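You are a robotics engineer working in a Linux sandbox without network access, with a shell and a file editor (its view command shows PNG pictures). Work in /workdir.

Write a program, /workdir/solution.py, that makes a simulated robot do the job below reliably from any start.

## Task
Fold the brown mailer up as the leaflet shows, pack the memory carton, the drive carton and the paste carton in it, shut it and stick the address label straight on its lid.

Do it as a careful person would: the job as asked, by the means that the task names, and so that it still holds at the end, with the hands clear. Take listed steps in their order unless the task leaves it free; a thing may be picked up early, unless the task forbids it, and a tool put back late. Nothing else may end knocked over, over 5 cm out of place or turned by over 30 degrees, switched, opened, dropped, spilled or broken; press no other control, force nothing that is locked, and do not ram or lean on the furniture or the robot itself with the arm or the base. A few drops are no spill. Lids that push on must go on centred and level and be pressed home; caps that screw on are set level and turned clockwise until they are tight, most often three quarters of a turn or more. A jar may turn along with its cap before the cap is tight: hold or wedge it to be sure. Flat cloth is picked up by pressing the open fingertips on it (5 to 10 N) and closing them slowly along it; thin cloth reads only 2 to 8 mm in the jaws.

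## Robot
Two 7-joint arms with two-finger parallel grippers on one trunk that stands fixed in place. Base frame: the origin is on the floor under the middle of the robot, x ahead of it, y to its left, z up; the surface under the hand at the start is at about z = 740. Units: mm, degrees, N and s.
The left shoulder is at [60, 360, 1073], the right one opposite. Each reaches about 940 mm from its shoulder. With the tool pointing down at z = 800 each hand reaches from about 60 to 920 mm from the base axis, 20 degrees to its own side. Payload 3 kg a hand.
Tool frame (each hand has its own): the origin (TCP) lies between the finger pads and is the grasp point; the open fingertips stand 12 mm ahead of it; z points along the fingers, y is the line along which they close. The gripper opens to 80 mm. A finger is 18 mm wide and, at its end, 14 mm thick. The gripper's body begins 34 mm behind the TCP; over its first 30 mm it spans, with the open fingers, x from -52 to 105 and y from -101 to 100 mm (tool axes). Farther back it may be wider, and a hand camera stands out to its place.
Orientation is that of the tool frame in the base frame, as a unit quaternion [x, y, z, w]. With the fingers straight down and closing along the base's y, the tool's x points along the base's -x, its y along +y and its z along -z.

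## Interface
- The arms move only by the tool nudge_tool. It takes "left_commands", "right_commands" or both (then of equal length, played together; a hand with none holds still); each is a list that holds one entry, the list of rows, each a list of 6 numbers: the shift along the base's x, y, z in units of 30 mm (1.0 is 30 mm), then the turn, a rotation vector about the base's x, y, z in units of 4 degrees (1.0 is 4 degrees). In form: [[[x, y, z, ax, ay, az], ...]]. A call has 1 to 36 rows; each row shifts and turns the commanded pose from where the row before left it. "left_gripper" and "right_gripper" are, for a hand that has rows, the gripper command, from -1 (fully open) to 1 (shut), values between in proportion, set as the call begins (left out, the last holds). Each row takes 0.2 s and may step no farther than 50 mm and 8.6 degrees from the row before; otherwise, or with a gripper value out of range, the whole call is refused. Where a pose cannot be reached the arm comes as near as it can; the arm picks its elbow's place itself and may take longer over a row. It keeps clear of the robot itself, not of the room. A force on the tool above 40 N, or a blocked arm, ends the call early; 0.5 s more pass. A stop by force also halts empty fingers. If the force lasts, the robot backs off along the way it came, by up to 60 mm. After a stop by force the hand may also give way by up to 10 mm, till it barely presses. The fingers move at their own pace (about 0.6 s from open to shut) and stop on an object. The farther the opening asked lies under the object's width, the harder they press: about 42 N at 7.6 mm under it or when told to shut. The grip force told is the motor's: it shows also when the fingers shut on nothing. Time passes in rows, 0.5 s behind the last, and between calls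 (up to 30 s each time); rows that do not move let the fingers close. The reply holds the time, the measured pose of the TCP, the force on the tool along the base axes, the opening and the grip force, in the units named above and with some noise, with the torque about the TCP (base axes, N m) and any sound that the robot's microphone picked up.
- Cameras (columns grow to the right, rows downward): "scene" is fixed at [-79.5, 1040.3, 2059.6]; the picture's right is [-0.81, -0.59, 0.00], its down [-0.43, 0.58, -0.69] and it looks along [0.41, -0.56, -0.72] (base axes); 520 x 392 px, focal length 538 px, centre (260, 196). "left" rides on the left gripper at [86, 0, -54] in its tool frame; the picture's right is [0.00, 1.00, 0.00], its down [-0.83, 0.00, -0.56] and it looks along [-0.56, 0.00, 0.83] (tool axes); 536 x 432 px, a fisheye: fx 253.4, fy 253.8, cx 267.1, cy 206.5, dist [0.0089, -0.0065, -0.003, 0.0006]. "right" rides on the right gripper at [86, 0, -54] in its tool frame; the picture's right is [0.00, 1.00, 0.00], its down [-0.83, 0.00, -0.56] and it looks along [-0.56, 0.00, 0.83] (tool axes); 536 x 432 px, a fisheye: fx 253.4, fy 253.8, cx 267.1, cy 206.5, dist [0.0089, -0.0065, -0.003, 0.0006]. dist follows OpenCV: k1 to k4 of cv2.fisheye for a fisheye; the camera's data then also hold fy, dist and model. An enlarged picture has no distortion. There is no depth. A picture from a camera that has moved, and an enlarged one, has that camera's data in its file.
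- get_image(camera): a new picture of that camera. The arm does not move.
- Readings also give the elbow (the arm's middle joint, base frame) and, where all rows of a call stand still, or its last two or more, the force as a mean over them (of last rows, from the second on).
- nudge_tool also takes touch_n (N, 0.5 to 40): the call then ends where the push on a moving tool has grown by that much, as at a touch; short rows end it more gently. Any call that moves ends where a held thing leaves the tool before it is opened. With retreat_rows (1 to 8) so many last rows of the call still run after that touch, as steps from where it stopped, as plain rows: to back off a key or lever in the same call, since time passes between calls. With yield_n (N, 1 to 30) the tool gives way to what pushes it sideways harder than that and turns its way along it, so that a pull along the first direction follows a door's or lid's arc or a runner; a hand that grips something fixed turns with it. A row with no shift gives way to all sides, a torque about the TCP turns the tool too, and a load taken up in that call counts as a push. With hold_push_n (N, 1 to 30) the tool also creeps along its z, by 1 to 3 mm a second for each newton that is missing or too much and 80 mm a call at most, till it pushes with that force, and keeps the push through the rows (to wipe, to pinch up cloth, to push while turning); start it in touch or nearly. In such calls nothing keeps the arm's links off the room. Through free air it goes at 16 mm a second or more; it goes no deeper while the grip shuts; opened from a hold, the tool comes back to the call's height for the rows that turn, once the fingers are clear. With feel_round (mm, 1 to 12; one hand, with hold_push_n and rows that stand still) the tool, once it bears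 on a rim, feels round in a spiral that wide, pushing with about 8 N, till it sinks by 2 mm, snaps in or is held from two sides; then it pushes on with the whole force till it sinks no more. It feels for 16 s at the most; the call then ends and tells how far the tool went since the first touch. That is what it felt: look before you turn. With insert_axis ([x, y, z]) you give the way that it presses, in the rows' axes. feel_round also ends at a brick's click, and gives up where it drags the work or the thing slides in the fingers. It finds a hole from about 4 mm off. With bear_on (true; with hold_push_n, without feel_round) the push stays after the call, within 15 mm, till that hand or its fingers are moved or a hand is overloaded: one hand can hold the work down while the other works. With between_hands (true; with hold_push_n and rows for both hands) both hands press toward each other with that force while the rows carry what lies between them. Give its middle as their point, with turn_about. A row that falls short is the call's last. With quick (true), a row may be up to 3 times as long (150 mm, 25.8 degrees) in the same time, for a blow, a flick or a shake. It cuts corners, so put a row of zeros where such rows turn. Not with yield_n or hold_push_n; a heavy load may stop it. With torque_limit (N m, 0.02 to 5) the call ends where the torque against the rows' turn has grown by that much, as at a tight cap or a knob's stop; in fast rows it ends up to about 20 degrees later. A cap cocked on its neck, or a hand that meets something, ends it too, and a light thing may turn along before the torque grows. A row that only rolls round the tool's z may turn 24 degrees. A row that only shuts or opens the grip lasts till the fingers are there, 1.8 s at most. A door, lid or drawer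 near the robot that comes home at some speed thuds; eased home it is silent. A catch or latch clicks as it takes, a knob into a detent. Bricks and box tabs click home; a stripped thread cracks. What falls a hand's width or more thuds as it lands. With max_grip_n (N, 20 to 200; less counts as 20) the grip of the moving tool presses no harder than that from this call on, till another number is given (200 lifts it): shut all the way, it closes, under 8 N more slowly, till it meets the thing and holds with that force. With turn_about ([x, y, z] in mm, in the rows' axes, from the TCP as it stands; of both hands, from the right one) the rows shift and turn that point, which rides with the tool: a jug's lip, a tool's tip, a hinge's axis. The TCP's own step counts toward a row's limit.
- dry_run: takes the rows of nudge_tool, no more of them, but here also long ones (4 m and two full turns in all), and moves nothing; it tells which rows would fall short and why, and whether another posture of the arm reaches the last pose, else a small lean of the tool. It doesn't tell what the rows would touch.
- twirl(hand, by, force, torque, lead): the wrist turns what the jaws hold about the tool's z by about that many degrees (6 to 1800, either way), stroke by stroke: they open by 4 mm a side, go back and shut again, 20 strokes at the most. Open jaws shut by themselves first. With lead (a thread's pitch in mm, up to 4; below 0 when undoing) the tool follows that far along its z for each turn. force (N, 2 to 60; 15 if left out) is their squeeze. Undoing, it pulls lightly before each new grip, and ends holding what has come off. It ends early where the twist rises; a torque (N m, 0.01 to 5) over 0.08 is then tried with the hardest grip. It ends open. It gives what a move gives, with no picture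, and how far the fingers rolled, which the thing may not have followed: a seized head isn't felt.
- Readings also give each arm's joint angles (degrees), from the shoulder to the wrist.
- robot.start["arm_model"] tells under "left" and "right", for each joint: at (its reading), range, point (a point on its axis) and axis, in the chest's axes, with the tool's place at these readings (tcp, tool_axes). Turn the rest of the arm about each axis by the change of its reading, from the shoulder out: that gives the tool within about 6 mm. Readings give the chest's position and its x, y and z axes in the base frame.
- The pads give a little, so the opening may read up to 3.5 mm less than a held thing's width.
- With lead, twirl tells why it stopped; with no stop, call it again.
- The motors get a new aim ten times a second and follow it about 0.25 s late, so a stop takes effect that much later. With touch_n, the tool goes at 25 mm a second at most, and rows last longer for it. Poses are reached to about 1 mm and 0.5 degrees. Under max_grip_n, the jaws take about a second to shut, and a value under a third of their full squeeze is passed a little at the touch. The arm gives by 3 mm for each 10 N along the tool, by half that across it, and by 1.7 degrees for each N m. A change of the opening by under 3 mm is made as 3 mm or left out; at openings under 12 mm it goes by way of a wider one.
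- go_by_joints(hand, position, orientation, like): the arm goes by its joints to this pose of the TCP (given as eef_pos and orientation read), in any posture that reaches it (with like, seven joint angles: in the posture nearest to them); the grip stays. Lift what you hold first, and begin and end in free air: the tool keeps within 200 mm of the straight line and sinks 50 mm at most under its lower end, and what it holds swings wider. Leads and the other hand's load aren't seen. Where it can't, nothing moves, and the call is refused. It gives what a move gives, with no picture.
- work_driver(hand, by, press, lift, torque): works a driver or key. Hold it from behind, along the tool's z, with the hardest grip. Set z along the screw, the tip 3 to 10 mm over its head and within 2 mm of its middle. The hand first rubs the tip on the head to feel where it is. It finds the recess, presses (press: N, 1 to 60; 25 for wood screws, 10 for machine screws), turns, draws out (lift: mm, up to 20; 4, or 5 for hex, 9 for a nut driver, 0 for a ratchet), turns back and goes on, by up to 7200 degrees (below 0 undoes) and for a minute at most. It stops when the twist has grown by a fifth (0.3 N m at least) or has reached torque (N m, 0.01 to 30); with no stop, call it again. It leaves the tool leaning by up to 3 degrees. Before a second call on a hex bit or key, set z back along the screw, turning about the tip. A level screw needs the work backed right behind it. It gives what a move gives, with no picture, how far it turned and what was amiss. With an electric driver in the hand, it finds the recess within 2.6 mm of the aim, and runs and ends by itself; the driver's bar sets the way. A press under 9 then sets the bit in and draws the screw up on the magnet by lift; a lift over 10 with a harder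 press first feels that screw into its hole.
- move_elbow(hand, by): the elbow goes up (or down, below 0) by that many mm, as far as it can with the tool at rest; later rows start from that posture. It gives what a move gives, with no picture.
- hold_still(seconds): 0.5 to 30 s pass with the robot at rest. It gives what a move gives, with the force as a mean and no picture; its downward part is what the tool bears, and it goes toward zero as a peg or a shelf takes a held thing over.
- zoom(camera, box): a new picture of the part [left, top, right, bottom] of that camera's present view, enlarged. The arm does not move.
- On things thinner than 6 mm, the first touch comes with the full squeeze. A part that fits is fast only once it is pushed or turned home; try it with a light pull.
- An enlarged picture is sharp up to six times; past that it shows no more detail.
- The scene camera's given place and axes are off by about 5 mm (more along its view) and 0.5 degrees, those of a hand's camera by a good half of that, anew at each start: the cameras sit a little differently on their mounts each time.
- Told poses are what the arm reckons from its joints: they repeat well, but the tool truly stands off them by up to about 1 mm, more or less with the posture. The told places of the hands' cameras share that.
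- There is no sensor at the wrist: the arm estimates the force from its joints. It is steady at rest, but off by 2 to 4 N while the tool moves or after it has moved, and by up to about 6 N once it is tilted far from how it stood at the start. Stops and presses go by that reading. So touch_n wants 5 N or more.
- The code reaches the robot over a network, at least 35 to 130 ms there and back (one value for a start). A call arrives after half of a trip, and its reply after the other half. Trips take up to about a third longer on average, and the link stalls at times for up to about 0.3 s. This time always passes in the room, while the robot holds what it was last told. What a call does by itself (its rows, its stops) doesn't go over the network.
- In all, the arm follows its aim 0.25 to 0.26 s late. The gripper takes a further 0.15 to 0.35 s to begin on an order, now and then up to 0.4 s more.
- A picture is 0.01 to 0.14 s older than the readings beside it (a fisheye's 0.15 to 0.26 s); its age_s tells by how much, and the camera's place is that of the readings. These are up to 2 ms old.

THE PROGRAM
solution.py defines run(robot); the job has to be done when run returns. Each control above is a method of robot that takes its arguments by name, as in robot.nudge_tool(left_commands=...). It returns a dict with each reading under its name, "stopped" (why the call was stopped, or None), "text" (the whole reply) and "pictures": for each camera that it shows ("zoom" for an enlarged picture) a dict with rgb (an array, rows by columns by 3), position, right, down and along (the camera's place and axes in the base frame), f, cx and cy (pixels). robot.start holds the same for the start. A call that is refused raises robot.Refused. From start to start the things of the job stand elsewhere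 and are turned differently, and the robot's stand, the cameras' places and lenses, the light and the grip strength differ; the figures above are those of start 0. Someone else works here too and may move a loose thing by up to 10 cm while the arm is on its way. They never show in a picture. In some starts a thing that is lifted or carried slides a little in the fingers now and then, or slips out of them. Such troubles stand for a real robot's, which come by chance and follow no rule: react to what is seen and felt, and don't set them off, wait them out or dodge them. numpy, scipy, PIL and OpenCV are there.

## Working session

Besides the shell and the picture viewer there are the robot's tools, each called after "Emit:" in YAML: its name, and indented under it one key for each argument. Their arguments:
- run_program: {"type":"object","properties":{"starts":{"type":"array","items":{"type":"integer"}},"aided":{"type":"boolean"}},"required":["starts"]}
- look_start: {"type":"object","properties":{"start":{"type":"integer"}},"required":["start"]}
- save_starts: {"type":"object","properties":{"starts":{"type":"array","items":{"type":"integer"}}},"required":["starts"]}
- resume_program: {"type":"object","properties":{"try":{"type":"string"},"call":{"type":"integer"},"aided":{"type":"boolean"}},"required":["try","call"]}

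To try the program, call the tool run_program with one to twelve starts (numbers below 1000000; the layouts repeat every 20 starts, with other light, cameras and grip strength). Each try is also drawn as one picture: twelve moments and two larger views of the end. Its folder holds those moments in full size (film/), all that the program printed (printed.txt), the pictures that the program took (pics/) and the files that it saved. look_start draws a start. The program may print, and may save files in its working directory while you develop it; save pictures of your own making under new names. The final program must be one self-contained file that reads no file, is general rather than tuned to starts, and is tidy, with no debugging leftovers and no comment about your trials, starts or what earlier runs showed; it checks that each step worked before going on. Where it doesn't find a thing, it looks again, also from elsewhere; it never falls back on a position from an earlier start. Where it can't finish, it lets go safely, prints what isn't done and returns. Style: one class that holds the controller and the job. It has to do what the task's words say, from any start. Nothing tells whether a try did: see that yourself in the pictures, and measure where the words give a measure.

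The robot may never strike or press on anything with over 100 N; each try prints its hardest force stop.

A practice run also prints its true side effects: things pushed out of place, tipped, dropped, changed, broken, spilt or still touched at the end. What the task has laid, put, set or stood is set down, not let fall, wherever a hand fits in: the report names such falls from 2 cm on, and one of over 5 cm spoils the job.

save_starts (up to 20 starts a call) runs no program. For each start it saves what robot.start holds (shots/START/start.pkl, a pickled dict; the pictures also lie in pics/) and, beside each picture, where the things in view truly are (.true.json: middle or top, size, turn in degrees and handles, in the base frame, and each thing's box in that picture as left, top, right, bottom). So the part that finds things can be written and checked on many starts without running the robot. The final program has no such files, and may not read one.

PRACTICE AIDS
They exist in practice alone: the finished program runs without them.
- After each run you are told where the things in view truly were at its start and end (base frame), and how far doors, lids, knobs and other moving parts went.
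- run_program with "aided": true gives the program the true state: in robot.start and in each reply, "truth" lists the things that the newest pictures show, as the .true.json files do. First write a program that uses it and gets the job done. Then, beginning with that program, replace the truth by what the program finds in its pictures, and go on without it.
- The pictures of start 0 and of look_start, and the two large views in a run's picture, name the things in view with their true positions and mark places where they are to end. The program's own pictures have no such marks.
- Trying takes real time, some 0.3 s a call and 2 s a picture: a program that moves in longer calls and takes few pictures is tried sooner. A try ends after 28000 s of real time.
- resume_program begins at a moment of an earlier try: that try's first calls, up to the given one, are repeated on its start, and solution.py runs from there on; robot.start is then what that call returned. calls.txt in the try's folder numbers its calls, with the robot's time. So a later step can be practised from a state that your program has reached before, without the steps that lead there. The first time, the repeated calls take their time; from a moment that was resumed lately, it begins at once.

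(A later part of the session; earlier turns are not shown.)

```bash
cd /workdir; sed -n 314,660p src/d_job.py
```

```text
        self.put_pin(LEFT, 0, 200, 5)
        self.rest(RIGHT, FROM_SIDE)
        self.hover(RIGHT, lambda: self.wing_grip(0, 62, radius=95), 100, 44)
        self.move(RIGHT, [self.wing_grip(0, 62)], 20)
        self.clamp(RIGHT, 'wing')
        self.move(RIGHT, [self.wing_grip(back, np.interp(back, (0, 80), (62, 0)), min(5, back / 2))
                          for back in (5, 10, 15, 20, 28, 36, 44, 52, 60, 68, 76, 84, 91)], 25, 8.5)
        self.wait(3)
        self.move(RIGHT, [self.wing_grip(back, np.interp(back, (44, 85), (25, 0)), 2) for back in range(84, 43, -8)], 28, 8.5)
        self.folds.update({'back': 42, 'right wing': 24})
        self.grip(RIGHT, 76, 3)
        self.move(RIGHT, [self.corner_pose(-1, 42, 2, 0, 15, 124, 76), self.corner_pose(-1, 42, 2, 0, 34, 104, 88),
                          self.corner_pose(-1, 42, 2)], 20, 8)
        self.folds['right wing'] = 2
        self.stand_lid(-1)

    def stand_lid(self, side):
        """Grips the lid's corner, stands the back wall upright on the table and lets the other hand go."""
        hand = HAND[side]
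        self.clamp(hand, 'lid')
        self.move(hand, [self.corner_pose(side, back, np.interp(back, (42, 60), (2, 10))) for back in range(round(self.folds['back']) + 8, 85, 8)]
                  + [self.corner_pose(side, *LID_HOLD)], 20, 8.5)
        self.press_down(hand, 16, 10)
        self.folds.update(back=89, lid=2)
        if self.held_by == 'lid':
            self.leave_lid(-side)
            self.press_down(hand, 16)
        elif self.holder:
            self.release(100)
        self.hold(hand, 'lid')

    def leave_lid(self, side):
        """Lets go of the lid's corner, and on the way turns the wing back out of the side wall's way."""
        behind = self.corner_pose(side, 89, 1, v=122, radius=74)
        spread = shifted(behind, self.along(40 * X))
        self.grip(HAND[side], 44)
        self.move(HAND[side], [self.corner_pose(side, 89, 1, v=105, radius=100), behind, spread, spread, spread], 15)
        self.move(HAND[side], [behind, self.corner_pose(side, 89, 1, 60, v=122, radius=74)])

    def take_lid(self, side):
        """The hand on one side takes the lid's corner, if need be from the other hand."""
        hand, back, lid = HAND[side], self.folds['back'], self.folds['lid']
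        if self.holder == hand:
            return
        if back < 75:
            self.take_front(-side)
        self.rest(hand, FROM_SIDE)
        if self.held_by == 'lid':
            self.hop(hand, self.corner_pose(side, back, lid, 70), 150, 50)
        else:
            self.hover(hand, lambda: self.corner_pose(side, back, lid, 70), 150, 50 if back > 75 else 76)
        self.move(hand, [self.corner_pose(side, back, lid)], 20)
        self.stand_lid(side)

    def crease_wall(self, side):
        """Raises a side wall by its inner wall, which leaves both standing half way."""
        hand = HAND[side]
        if self.folds[f'{hand} inner'] < 35:
            self.lift_flap('inner', side, 8, 112, 1)
        self.move(hand, [self.straddle_pose(side, 45, 230, 90, 22)], 30, grip=45)
        self.move(hand, [self.straddle_pose(side, 45, 205, 24, 22), self.inner_grip(side, 2, 66)], 15)
        self.grip(hand, 20)
        self.clamp(hand, 'inner wall')
        self.folds.update({f'{hand} outer': 46, f'{hand} inner': 46})
        self.move(hand, [self.inner_grip(side, *slopes) for slopes in
                         ((12, 74), (24, 82), (35, 90), (50, 99), (60, 104), (70, 109), (80, 113), (90, 116))], 12)
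        self.wait(3.5)
        self.move(hand, [self.inner_grip(side, *slopes) for slopes in ((75, 108), (60, 100), (50, 95))], 15)
        self.grip(hand, 58, 3)
        self.move(hand, [self.inner_grip(side, 50, 95, 100)])

    def seat_wall(self, side):
        """Pinches the doubled wall, which brings its tabs over the slots, and presses them in with the palm.

        A hard pinch creases the wall; only a light one lets the inner wall slide down.
        """
        hand, pose, hard = HAND[side], self.straddle_pose(side, 9.5, 99.4, 33, 0), True
        for _ in range(7):
            pinch = [shifted(pose, rise * Z) for rise in np.linspace(-1, 3 * hard, 6)]
            if self.play({hand: pinch}, grips={hand: 0 if hard else 9.5}):
                self.play({hand: pinch[2:]})
            pose = vec(*self.pose(hand)[0][:2], pose[0][2]), pose[1]
            closed = self.opening(hand) < 12.5
            if closed and not hard:
                self.push(hand, -Z, 29, [pose] * 9)
            hard = not closed
            self.play({hand: [shifted(self.pose(hand), Z)] * 3}, grips={hand: 30})
            self.push(hand, -Z, 24, [pose] * 6)
            self.play({hand: [shifted(self.pose(hand), 5 * Z)] * 2}, grips={hand: 26})
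            if self.clicks >= 2:
                return

    def fold_wall(self, side):
        hand = HAND[side]

        def jaws(opening, *path):
            return [self.straddle_pose(side, opening, *point) for point in path]

        self.take_lid(-side)
        self.rest(hand)
        if self.folds[f'{hand} outer'] < 25:
            self.crease_wall(side)
        self.clicks = 0
        self.move(hand, jaws(58, (240, 120, 35), (215, 50, 45)), 30, grip=58)
        self.move(hand, jaws(58, (150, 38, 45)), 12)
        self.move(hand, jaws(58, (124, 44, 42), (110, 50, 34)), 10)
        self.move(hand, jaws(58, (100, 55, 25), (98.5, 52, 12)), 8)
        self.play({hand: jaws(40, (98.5, 46, 5), (98.5, 37, 0))}, 8, grips={hand: 40})
        self.play({hand: jaws(24, (99, 34, 0))}, 8, grips={hand: 24})
        self.seat_wall(side)
        self.play({hand: [shifted(self.pose(hand), 6 * Z)] * 3}, 4, grips={hand: 40})
        self.shift(hand, 70 * Z, 25)
        self.folds.update({f'{hand} outer': 90, f'{hand} top': 90, f'{hand} inner': 90,
                           f'{hand} front ear': 90, f'{hand} back ear': 90, 'front': 88})
        self.move(hand, [self.tcp((-25, side * 130, 140), self.aim[hand][1]), self.tcp((-10, side * 240, 150), downward(180))], 45)
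        if self.clicks < 2:
            self.folds.update({f'{hand} outer': 52, f'{hand} top': 50, f'{hand} inner': 60})
            raise RuntimeError(f'the {hand} wall has not latched')
        self.look(hand, folds=[f'{hand} outer'])
        if self.folds[f'{hand} outer'] < 70:
            raise RuntimeError(f'the {hand} wall has sprung open')
        self.folds[f'{hand} outer'] = 90

    # ---- Cartons ----

    def seek(self, hand, find, place):
        """Finds a thing near its last place, else from higher up and from elsewhere."""
        views = []
        for x, y, z in [(None, None, None), (*place[:2], 1010), (450, SIDE[hand] * 250, 1080), (650, SIDE[hand] * 250, 1050), (500, 0, 1080)]:
            if x:
                self.play({hand: [shifted(self.aim[hand], Z * max(1010 - self.aim[hand][0][2], 0))]}, 48)
                self.play({hand: self.winding(hand, (vec(min(x, 750), y, z), downward(180, -15)))}, 48, 8.5, {hand: 80})
            views = views[-1:] + [self.picture(hand)]
            found, score = find(views, place, 320 if x else 115)
            if score > 0.5:
                return found
        raise RuntimeError('a thing is not found')

    def carton_pose(self, name, place):
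        """The grip on the upper half of a carton; far from the shoulder the hand leans."""
        outward = place[:2] - SHOULDER[RIGHT]
        lean = np.interp(np.linalg.norm(outward), (REACH, REACH + 80), (0, 20))
        rotation = turn(vec(*polar(bearing(outward) - 90), 0), lean) @ self.carton_grip(place[2])
        return vec(*place[:2], TABLE + CARTONS[name][0][2] - 8) - TIP * rotation[:, 2], rotation

    @staticmethod
    def roomy(pose, up=0):
        """So far above a pose, and farther out if the right wrist would come too near its shoulder there."""
        outward = (pose[0] - WRIST * pose[1][:, 2])[:2] - SHOULDER[RIGHT]
        return shifted(pose, vec(*unit(outward) * max(NEAR - np.linalg.norm(outward), 0), up))

    def lane(self, height, rotation):
        """The way from beside the box to its front, past the upright lid."""
        return [self.roomy(self.tcp((-25, v, height), rotation)) for v in (-262, -175)]

    def round_lid(self, pose, height, grip=None):
        """Hops to a pose on the right of the mailer, by way of the lane that is clear of the upright lid."""
        start, end = self.local(self.aim[RIGHT][0]), self.local(pose[0])
        if self.folds['back'] > 25 and min(start[0], end[0]) < 160 and max(start[0], end[0]) > 0:
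            for (u, v, _), rotation in ((start, self.aim[RIGHT][1]), (end, pose[1])):
                if v > -265:
                    self.hop(RIGHT, self.roomy((self.placed(vec(u, -265, height + TIP), self.place), rotation)), height, grip)
        self.hop(RIGHT, pose, height, grip)

    def slide_box(self, goal):
        """Slides the box by its right wall."""
        self.hover(RIGHT, lambda: shifted(self.straddle_pose(-1, 36, 112.6, 110, 0), self.along(-20 * X)), 110, 36)
        self.move(RIGHT, [self.straddle_pose(-1, 36, 112.6, z, 0) for z in (90, 50)], 20)
        self.clamp(RIGHT, 'side wall', 14)
        self.hold(RIGHT, 'wall')
        self.slide(self.route(goal, (0, 0)))
        self.release()

    def make_way(self, name):
        """Slides the box to the left if it keeps the hand from a carton."""
        goals = self.place + np.arange(0, 161, 10)[:, None] * self.along(Y)
        gaps = self.gaps(self.zone(BESIDE_BOX), self.cartons[name][None], goals)[:, 0]
        if self.folds['back'] > 25 and gaps[0] < min(-6, gaps.max() - 6):
            goal, lane = goals[np.argmax(gaps >= min(8, gaps.max()))], self.lane(125, downward(180, 5))
            self.shift(LEFT, goal - self.place)
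            self.round_lid(lane[0], 113)
            self.slide_box(goal)
            self.move(RIGHT, self.lane(125, downward(180, 5))[::-1], 48)

    def pick(self, name):
        width = CARTONS[name][0][1]

        def find(views, guess, span):
            return self.find_carton(views, name, guess, span)

        for _ in range(4):
            before = self.cartons[name]
            self.round_lid(self.roomy(self.carton_pose(name, before), 70), 78, width + 22)
            self.cartons[name] = self.seek(RIGHT, find, before)
            self.make_way(name)
            if np.linalg.norm(self.roomy(self.carton_pose(name, self.cartons[name]), 70)[0] - self.aim[RIGHT][0]) < 15:
                break
        pose = self.carton_pose(name, self.cartons[name])
        self.move(RIGHT, self.winding(RIGHT, shifted(pose, 22 * Z)), grip=width + 22)
        self.move(RIGHT, [pose], 8, touch_n=20)
        self.grip(RIGHT, 0, 3, max_grip_n=20)
        if abs(self.opening(RIGHT) - width + 1) > 3.5:
            raise RuntimeError(f'the {name} carton is not in the jaws')
        self.carried = name

    def set_down(self, pose):
        self.move(RIGHT, [shifted(pose, 12 * Z)], 20)
        self.play({RIGHT: [pose]}, 5, touch_n=8)
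        opening = CARTONS[self.carried][0][1] + 5
        self.carried = None
        self.grip(RIGHT, opening, max_grip_n=200)
        self.move(RIGHT, [shifted(self.aim[RIGHT], 20 * Z), self.roomy(self.aim[RIGHT], 70)], 30)

    def park(self, name, place):
        """Puts a carton where it is out of the way."""
        self.pick(name)
        (position, rotation), before = self.aim[RIGHT], self.cartons[name]
        camera = bearing(rotation[:, 0])
        change = wrap(2 * (camera + place[2] - before[2] + 110)) / 2 - 110 - camera
        pose = self.placed(position - vec(*before[:2], TABLE), (*place[:2], change)), turn(Z, change) @ rotation
        self.hop(RIGHT, shifted(pose, 30 * Z), 36)
        self.set_down(pose)
        self.cartons[name] = self.seek(RIGHT, lambda views, guess, span: self.find_carton(views, name, guess, span), place)
        if np.linalg.norm(self.cartons[name][:2] - place[:2]) > 15:
            raise RuntimeError(f'the {name} carton is not where it was put')

    def in_box(self, name):
        """Looks down into the box for the carton's colour, and takes the hand back to the lane."""
        self.move(RIGHT, [self.tcp((-25, CARTONS[name][1], 125), downward(180, 5))], 30)
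        view = self.picture(RIGHT)
        self.move(RIGHT, self.lane(125, downward(180, 5))[::-1], 48)
        spots = np.stack(np.meshgrid(np.arange(-50, 51, 4.0), np.arange(-86, 87, 4.0), [19.0]), -1).reshape(-1, 3)
        pixels = self.project(view, self.placed(spots, self.place))
        return 16 * (self.sample(view[name], pixels) * self.sample(view['seen'], pixels, 0) > 0.5).sum() > 400

    def pack(self, name):
        _, v, roll = CARTONS[name]
        rotation = turn(X, roll) @ downward(180, 5)
        if self.holder:
            self.release()
        if self.postures[LEFT] != FROM_SIDE:
            self.rest(LEFT, FROM_SIDE)
        self.move(LEFT, [self.tcp((40, 260, 230), downward(90, 45))], 40, 8)
        self.rest(RIGHT)
        if self.packing == name:
            lane = self.lane(125, downward(180, 5))
            self.round_lid(lane[0], 113)
            self.move(RIGHT, lane, 48)
            if self.in_box(name):
                return
        self.pick(name)
        self.packing = name
        self.round_lid(self.lane(50, rotation)[0], 36)
        self.move(RIGHT, self.lane(112, rotation)[:1], 35)
        self.look(LEFT, RIGHT)
        self.move(RIGHT, self.lane(112, rotation) + [self.tcp((-4, across, 112), rotation) for across in (-110, v)], 35)
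        if self.look(RIGHT) > 12:
            raise RuntimeError('the mailer has moved')
        self.move(RIGHT, [self.tcp((-4, v, 112), rotation), self.tip((-1, v, 85), rotation), self.tip((-1, v, 55), rotation)], 20)
        self.set_down(self.tip((3.5, v, 27.5), rotation))
        if not self.in_box(name):
            raise RuntimeError(f'the {name} carton is not in the box')

    # ---- Shutting ----

    def carry_box(self):
        goal = self.box_place()
        if self.distance(self.place, goal) > 25:
            self.slide_box(goal)

    def fold_wing(self, side):
        """One hand holds the upright lid by the top of its tuck flap, near the wing that the other one folds."""
        hand, other, name = HAND[side], HAND[-side], f'{HAND[side]} wing'

        def top(height, u=0):
            return self.tcp(LID_HINGE + (u, side * 35, height), downward(-side * 90))

        self.rest(other, HIGH_ELBOW)
        self.rest(hand, FROM_SIDE)
        self.hover(other, lambda: top(225, -55), 280, 60)
        self.move(other, [top(220), top(160)], 20)
        self.clamp(other, 'tuck flap')
        self.hold(other, 'tuck')
        self.move(hand, [shifted(self.wing_pose(side, 0, 130, 20), 70 * Z), shifted(self.wing_pose(side, 0, 60, 20), 45 * Z)], 45, 8.5, 0)
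        self.move(hand, [self.wing_pose(side, 0, gap=20)] + [self.wing_pose(side, angle) for angle in range(0, 91, 15)], 20)
        self.move(hand, [self.wing_pose(side, angle) for angle in range(104, 161, 14)], 12)
        self.wait(2)
        self.move(hand, [self.wing_pose(side, angle) for angle in (140, 120, 100, 85)]
                  + [shifted(self.wing_pose(side, 85, gap=gap), up * Z) for gap, up in ((25, 0), (40, 32), (90, 32))])
        self.folds[name] = 88
        self.release()
        self.look(LEFT, RIGHT, folds=[name])
        if self.folds[name] < 65:
            raise RuntimeError(f'the {name} is not folded')

    def side_view(self):
        """From where the left camera sees how the lid and its tuck flap stand."""
        return self.tcp((20, 230, 170), downward(90, 60))

    def pin_box(self):
        """The left fingertips come in from the side and hold the box down by the top of its wall."""
        self.rest(LEFT, FROM_SIDE)
        self.hover(LEFT, self.side_view, 150, 80, ['lid', 'tuck'] if self.folds['tuck'] else [])
        self.move(LEFT, [self.pin_pose(-36, 130, 55, 88)], 35, grip=0)
        self.pin(LEFT, -36, 90, 55, 68.3)

    def crease_tuck(self):
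        """Stands the lid upright by its tuck flap, and bends the flap so far that it stays half way over."""
        lid, tuck = self.folds['lid'], self.folds['tuck']
        self.move(RIGHT, [self.tuck_grip(tuck, 70, lid)], 30, grip=40)
        self.move(RIGHT, [self.tuck_grip(tuck, 0, lid)], 20)
        self.clamp(RIGHT, 'tuck flap')
        if lid > 12:
            self.move(RIGHT, [self.tuck_grip(tuck, 0, angle) for angle in np.linspace(lid, -lid / 2, 12)], 12)
            self.wait(3)
        self.move(RIGHT, [self.tuck_grip(tuck)], 8)
        self.push(RIGHT, -Z, 12, [self.tuck_grip(angle) for angle in (*[tuck] * 4, *range(round(tuck), 86, 5), *[86] * 12)])
        self.clamp(RIGHT, 'tuck flap')
        self.move(RIGHT, [self.tuck_grip(angle) for angle in (78, 70, 62, 54)])
        self.folds.update(lid=4, tuck=52)
        self.grip(RIGHT, 30)
        self.move(RIGHT, [self.tuck_grip(54, 110)], 30)

    def tuck_in(self):
        """Takes lid and tuck flap between the open fingers and swings them down, the flap drawn in past the front wall."""
        self.rest(RIGHT, CAMERA_UP)
        self.pin_box()
        self.crease_tuck()
        self.rest(RIGHT, HIGH_ELBOW)
        self.hop(RIGHT, self.fork_pose(4, 64, 0, 15), 270, 64)
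        self.move(RIGHT, [self.fork_pose(4, 64, 10, 8), self.fork_pose(4, 64, 30, 3), self.fork_pose(4, 64, 62, -2)], 5)
        self.release(20)
        self.move(LEFT, [self.side_view()], 40, grip=80)
        self.folds.update(lid=6, tuck=105)
        self.look(LEFT, folds=['lid', 'tuck'])
        if self.folds['tuck'] < 84:
            raise RuntimeError('the tuck flap is not bent far enough')
        self.move(RIGHT, [self.fork_pose(4, 64)], 4)
        self.move(RIGHT, [self.fork_pose(angle, 64) for angle in np.linspace(4, 40, 6)], 10, 4)
        self.move(RIGHT, [self.fork_pose(42, 54)] * 3, grip=54)
        self.move(RIGHT, [self.fork_pose(angle, 54) for angle in np.linspace(42, 64, 5)], 8, 4)
        self.move(RIGHT, [self.fork_pose(angle, 60) for angle in (65, 67, 69, 71)], grip=60)
        self.move(RIGHT, [self.fork_pose(72, 70), self.fork_pose(73, 80), self.fork_pose(74, 80)], grip=80)
        self.move(RIGHT, [self.fork_pose(angle, 80) for angle in (80, 85, 88)], 4)
        self.move(RIGHT, [shifted(self.aim[RIGHT], 40 * Z), shifted(self.aim[RIGHT], 150 * Z)])
        self.folds.update(lid=80, tuck=98)
        self.away(LEFT, 220)
```

```bash
cd /workdir; cat src/a_head.py
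```

```text
"""Folds the mailer, packs the three cartons, shuts the lid and sticks the address label on it.

Lengths are in mm and angles in degrees. A pose is (position, rotation matrix) in the base frame,
and a place is (x, y, heading) on the table. The mailer's frame has its origin on the table under
the middle of its floor, u toward the lid and v to the left. A side is 1 for left and -1 for right.
"""
import itertools
import re

import cv2
import numpy as np
from scipy import ndimage
from scipy.spatial.transform import Rotation

LEFT, RIGHT = 'left', 'right'
HAND = {1: LEFT, -1: RIGHT}
SIDE = {LEFT: 1, RIGHT: -1}
X, Y, Z = np.eye(3)
TABLE = 740.0
TIP = 12.0
HALF = 1.35


def vec(*values):
    return np.array(values, float)


def unit(vector):
    return vector / np.linalg.norm(vector)


def turn(axis, degrees):
    return Rotation.from_rotvec(np.radians(degrees) * axis).as_matrix()


def polar(degrees, along=1.0, across=0.0):
    c, s = np.cos(np.radians(degrees)), np.sin(np.radians(degrees))
    return vec(along * c - across * s, along * s + across * c)


def bearing(vector):
    return np.degrees(np.arctan2(vector[1], vector[0]))


def rising(degrees):
    """The direction that rises from +u by an angle."""
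    return turn(-Y, degrees) @ X


def frame(z, x):
    z = unit(z)
    x = unit(x - z * (x @ z))
    return np.column_stack([x, np.cross(z, x), z])


def downward(camera, lean=0):
    """Fingers down and the camera toward a bearing; the hand leans toward its camera."""
    return turn(Z, camera) @ turn(Y, lean) @ frame(-Z, X)


def shifted(pose, shift):
    return pose[0] + shift, pose[1]


def ramp(values, low, high):
    return np.clip((values - low) / (high - low), 0, 1)


def lack(gap, wanted):
    return np.maximum(wanted - gap, 0) / 5


def wrap(degrees):
    return (degrees + 180) % 360 - 180


def oblong(u0, u1, v0, v1):
    return [(u0, v0), (u1, v0), (u1, v1), (u0, v1)]


def mirrored(corners, su, sv):
    return [(su * u, sv * v) for u, v in corners]


EAR = [(59, 95.2), (59, 145), (65, 148), (107, 148), (121, 124), (123.3, 95.2)]
WING = [(128, 87), (130, 100), (138, 115), (153, 132), (174, 147), (208, 147), (228, 87)]
TUCK = [(234, 83), (278, 83), (291, 76), (296.5, 63)]
FRONT = [(-56.5, 95.2), (-125.3, 95.2), (-125.3, 12), (-116, 5)]
# name: parent, a point of the crease, the crease's axis, outline on the flat blank
PANELS = {
    'floor': (None, None, None, oblong(-56.5, 56.5, -98, 98)),
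    'front': ('floor', (-56.5, 0), Y, FRONT + mirrored(FRONT, 1, -1)[::-1]),
    'back': ('floor', (56.5, 0), -Y, oblong(56.5, 124.5, -95.2, 95.2)),
    'lid': ('back', (124.5, 0), -Y, oblong(124.5, 234, -87, 87)),
    'tuck': ('lid', (234, 0), -Y, TUCK + mirrored(TUCK, 1, -1)[::-1]),
}
for _side, _name in HAND.items():
    PANELS.update({f'{_name} {part}': (parent, (0, _side * crease), _side * X, mirrored(corners, 1, _side))
                   for part, parent, crease, corners in (
                       ('front ear', 'front', 95.2, mirrored(EAR, -1, 1)),
                       ('back ear', 'back', 95.2, EAR),
                       ('wing', 'lid', 87, WING),
                       ('outer', 'floor', 98, oblong(-58.5, 58.5, 98, 166.3)),
                       ('top', f'{_name} outer', 166.3, oblong(-54.5, 54.5, 166.3, 173.1)),
                       ('inner', f'{_name} top', 173.1, [(-54, 173.1), (54, 173.1), (51, 240.5), (-51, 240.5)]))})
# How a flat flap on the left is lifted by its edge: the point of its crease, the bearing and distance of the
# edge from there, the bearing of the camera, the hand's lean, and how far it moves aside after the first lift.
FLAPS = {
    'front': ((-56.5, 22), 180, 69, 90, 10, 58),
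    'back ear': ((86, 95.2), 90, 53.3, 90, 8, 0),
    'wing': ((191, 87), 90, 60, 90, 8, 0),
    'inner': ((0, 169.7), 90, 70.8, 180, 0, 0),
}
LOOSE = {'back': 2, 'lid': 5, 'tuck': 5, 'left wing': 6, 'right wing': 6}
LID_HINGE = vec(56.5, 0, 69.35)
LID_LENGTH = 109.5
LID_HOLD = 91.5, -1
# name: size, its v in the box, and the roll that keeps the outer finger off the wall
CARTONS = {'memory': ((85, 46, 16), 43, 6), 'drive': ((98, 40, 16), -46, -6), 'paste': ((90, 28, 17), -3, 0)}
LABEL_HEIGHT = 75.0
LABEL_V = -18.0
LABEL_PITCH = 50
# Postures of a resting arm: the camera's bearing and the lean of the left hand, and the joint angles. With the
# elbow out for work from above and up for work from the side, the arms keep clear of each other and of their stops.
FROM_ABOVE = 90, 0, [-85, 74, 110, 127, -65, 95, -44]
FROM_SIDE = 90, 50, [20, -2, -36, 129, 48, 77, -128]
CAMERA_UP = -90, -50, [20, -2, -36, 129, 48, 77, 52]
HIGH_ELBOW = 90, 0, [-11, -10, 11, 133, 2, 57, -92]

CELL = 5.0
GRID = np.stack(np.meshgrid(np.arange(100, 1100, CELL), np.arange(-650, 750, CELL), [TABLE], indexing='ij'), axis=-1)[:, :, 0]
SHOULDER = {LEFT: vec(60, 360), RIGHT: vec(60, -360)}
WRIST = 207
NEAR, REACH = 358, 775
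WORK_PLACE = vec(485, 40, 0)
BOX_PLACE = vec(505, 10, 5)
# In the mailer's frame: the blank, where the hands' bodies and the fingers come down to the height of the
# feeder and of a carton, and where the box and its upright lid keep a hand from a carton.
BLANK = [panel[3] for panel in PANELS.values()]
HANDS = [oblong(-200, 190, -200, 198), oblong(-200, 104, -275, 272), oblong(-110, 56, -310, 310), oblong(-42, 36, -362, 362)]
FINGERS = [oblong(70, 102, -176, 0), oblong(175, 207, -175, 0), oblong(-14, 14, -278, 0)]
SHUTTING = [oblong(-100, 115, -245, 245), oblong(-60, 225, -150, 100)]
WRISTS = (-20, 285, 345, 1), (-88, 105, 340, 0.2)
BESIDE_BOX = [oblong(-20, 130, -258, 0), oblong(-130, 0, -210, 0)]


class MailerJob:
    def __init__(self, robot):
        self.robot = robot
        self.reading = dict(robot.start)
        self.aim = {hand: self.pose(hand) for hand in SIDE}
        self.mounts = {hand: np.zeros(6) for hand in SIDE}
        self.rims = {name: self.outline([(*corner, HALF) for corner in panel[3]]) for name, panel in PANELS.items()}
        self.postures = dict.fromkeys(SIDE)
        self.clicks = 0
        self.place = None
        self.folds = dict.fromkeys(PANELS, 0.0)
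        self.holder = self.held_by = self.anchor = None
        self.cartons = {}
        self.carried = self.packing = None
        self.label = None
        self.near_edge = self.right_edge = self.back = None
        self.work_place = None

    # ---- Controller ----

    def call(self, control, **arguments):
        try:
            reply = getattr(self.robot, control)(**arguments)
        except self.robot.Refused as refusal:
            raise RuntimeError(f'{control} was refused: {refusal}') from None
        self.reading.update(reply)
        self.clicks += reply['text'].partition('heard:')[2].partition('\n')[0].count('click')
        return reply

    def pose(self, hand):
        return vec(*self.reading[hand + '_eef_pos']), Rotation.from_quat(self.reading[hand + '_orientation']).as_matrix()

    def opening(self, hand):
        return self.reading[hand + '_grip_width']

    def force(self, hand):
        return vec(*self.reading[hand + '_contact_force'])

    @staticmethod
    def rows(poses, step, spin):
        """Rows that lead through the poses, none longer than the step or turning more than the spin."""
        rows = []
        for (start, before), (end, after) in zip(poses, poses[1:]):
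            shift, twist = end - start, Rotation.from_matrix(after @ before.T).as_rotvec(degrees=True)
            count = max(1, int(np.ceil(max(np.linalg.norm(shift) / step, np.linalg.norm(twist) / spin) - 1e-6)))
            rows += [np.r_[shift / 30 / count, twist / 4 / count].tolist()] * count
        return rows

    def rows_played(self):
        """After a stop that only tells of card leaving the jaws, how many rows had been played; else 0."""
        stop = self.reading['stopped'] or ''
        return int(re.search(r'row (\d+)', stop)[1]) if 'held thing left' in stop and not self.carried else 0

    def play(self, paths, step=25, spin=6, grips=None, **options):
        """Takes each hand through its poses. Gives what ended that early, or None."""
        rows = {hand: self.rows([self.aim[hand], *poses], step, spin) for hand, poses in paths.items()}
        count = max(len(entry) for entry in rows.values())
        options.update({hand + '_gripper': float(1 - opening / 40) for hand, opening in (grips or {}).items() if opening is not None})
        for first in range(0, count, 36):
            for hand, entry in rows.items():
                options[hand + '_commands'] = [(entry + [[0.0] * 6] * count)[first:min(first + 36, count)]]
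            reply = self.call('nudge_tool', **options)
            if reply['stopped']:
                break
        if self.rows_played():
            paths = {hand: [pose for index, pose in enumerate(poses, 1) if index == len(poses)
                            or len(self.rows([self.aim[hand], *poses[:index]], step, spin)) >= first + self.rows_played()]
                     for hand, poses in paths.items()}
            self.aim = {hand: self.pose(hand) for hand in SIDE}
            return self.play(paths, step, spin, **options)
        trouble = reply['stopped']
        if trouble:
            self.aim = {hand: self.pose(hand) for hand in SIDE}
            return trouble
        for hand, poses in paths.items():
            position, rotation = self.pose(hand)
            off = np.linalg.norm(position - poses[-1][0])
            skew = np.degrees(Rotation.from_matrix(rotation @ poses[-1][1].T).magnitude())
            astray = np.linalg.norm(self.force(hand)) < 5 and (off > 2.5 or skew > 2)
            short = 'short by' in reply['text']
            self.aim[hand] = (position, rotation) if short or astray else poses[-1]
            if short and (off > 8 or skew > 6):
                trouble = f'the {hand} arm falls short'
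        return trouble

    def move(self, hand, poses, step=25, spin=6, grip=None, **options):
        trouble = self.play({hand: poses}, step, spin, {hand: grip}, **options)
        if trouble:
            raise RuntimeError(trouble)

    def shift(self, hand, shift, step=35):
        self.move(hand, [shifted(self.aim[hand], shift)], step)

    def grip(self, hand, opening, rows=2, **options):
        self.move(hand, [self.aim[hand]] * rows, grip=opening, **options)

    def wait(self, seconds):
        self.call('hold_still', seconds=seconds)

    def winding(self, hand, pose):
        """The way to a pose that turns the camera round the side on which the wrist has room."""
        start, middle = self.aim[hand], 95 * SIDE[hand]
        change = wrap(bearing(pose[1][:, 0]) - middle) - wrap(bearing(start[1][:, 0]) - middle)
        return [((start[0] + pose[0]) / 2, turn(Z, change / 2) @ start[1]), pose] if abs(change) > 150 else [pose]

    def hop(self, hand, pose, height=100, grip=None, step=25):
        """Goes up, across with the fingertips at that height or more, and down to a pose."""
        def lifted(low):
            return shifted(low, Z * max(TABLE + TIP + height - low[0][2], 0))

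        if self.aim[hand][0][2] < TABLE + TIP + height - 1:
            self.move(hand, [lifted(self.aim[hand])], 45)
        self.move(hand, self.winding(hand, lifted(pose)), 48, 8.5, grip)
        if pose[0][2] < TABLE + TIP + height - 1:
            self.move(hand, [pose], step)

    def push(self, hand, axis, force, poses):
        """Goes through the poses, one a row, keeping up a push along the axis. Gives the push at the end."""
        self.call('nudge_tool', **{hand + '_commands': [self.rows(poses, 50, 8.6)]}, hold_push_n=force, insert_axis=axis.tolist())
        if self.rows_played():
            return self.push(hand, axis, force, poses[self.rows_played() - 1:])
        pushing = -self.force(hand) @ axis
        self.aim[hand] = self.pose(hand)[0] + axis * max(pushing, 0) * 0.35, poses[-1][1]
        return pushing

    def press_down(self, hand, force, rows=8):
        return self.push(hand, -Z, force, [self.aim[hand]] * rows)

    def swing(self, hand, pose, like):
        """Goes to a pose by the joints, into the posture nearest to the given angles."""
        order = dict(hand=hand, position=pose[0].tolist(), orientation=Rotation.from_matrix(pose[1]).as_quat().tolist(), like=like)
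        try:
            reply = self.call('go_by_joints', **order)
        except RuntimeError:
            self.play({hand: self.winding(hand, pose)}, 48, 8.5)
            reply = self.call('go_by_joints', **order)
        self.aim[hand] = self.pose(hand)
        if reply['stopped']:
            raise RuntimeError(reply['stopped'])

    def chain(self, hand, angles):
        """For rows of joint angles: the tool's position and rotation, and each joint's axis and a point on it."""
        model = self.robot.start['arm_model'][hand]
        rotation, shift, axes, points = np.tile(np.eye(3), (len(angles), 1, 1)), vec(*self.reading['chest position']), [], []
        for axis, point, change in zip(model['axis'], model['point'], (angles - model['at']).T):
            axes.append(rotation @ axis)
            points.append(rotation @ point + shift)
            rotation = rotation @ turn(unit(vec(*axis)), change[:, None])
            shift = points[-1] - rotation @ point
        return rotation @ model['tcp'] + shift, rotation @ np.transpose(model['tool_axes']), np.stack(axes, 1), np.stack(points, 1)

    def posture_for(self, hand, poses):
        """Joint angles at the first pose from which the arm follows the others far from its stops, with its elbow high."""
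        low, high = np.transpose(self.robot.start['arm_model'][hand]['range'])
        angles, first, merit = np.random.default_rng(0).uniform(low + 15, high - 15, (300, 7)), None, 25
        for pose in poses:
            before = angles
            for _ in range(70 if first is None else 8):
                position, rotation, axes, points = self.chain(hand, angles)
                error = np.hstack([(pose[0] - position) / 300, Rotation.from_matrix(pose[1] @ rotation.transpose(0, 2, 1)).as_rotvec()])
                off = np.linalg.norm(error, axis=1, keepdims=True)
                slopes = np.concatenate([np.cross(axes, position[:, None] - points) / 300, axes], axis=2)
                change = slopes @ np.linalg.solve(slopes.transpose(0, 2, 1) @ slopes + 1e-3 * np.eye(6), error[..., None])
                angles = np.clip(angles + np.degrees(change[..., 0]) / np.maximum(off / 0.3, 1), low, high)
            if first is None:
                first = before = angles
            merit = np.min([np.broadcast_to(merit, len(angles)), np.minimum(angles - low, high - angles).min(1), 25 - 3000 * off[:, 0],
                            50 - abs(angles - before).max(1), (points[:, 3, 2] - 1000) / 5, (SIDE[hand] * points[:, 3, 1] - 30) / 4], axis=0)
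        return first[np.argmax(merit - 0.01 * abs(first - self.reading[hand + '_joint angles']).sum(1))].tolist()

    def rest(self, hand, posture=FROM_ABOVE):
        """Takes a hand high up on its own side, and its arm into a known posture."""
        camera, lean, angles = posture
        pose = vec(540, SIDE[hand] * 360, 1050), downward(SIDE[hand] * camera, lean)
        above = shifted(self.aim[hand], Z * max(1020 - self.aim[hand][0][2], 0))
        self.play({hand: [above, ((above[0] + 2 * pose[0]) / 3, above[1])]}, 48)
        self.swing(hand, pose, angles)
        self.postures[hand] = posture

    def picture(self, hand):
        """A view from a hand's camera, taken once the arm has settled."""
        self.wait(0.5)
        return self.develop(hand, self.call('get_image', camera=hand)['pictures'][hand])
```

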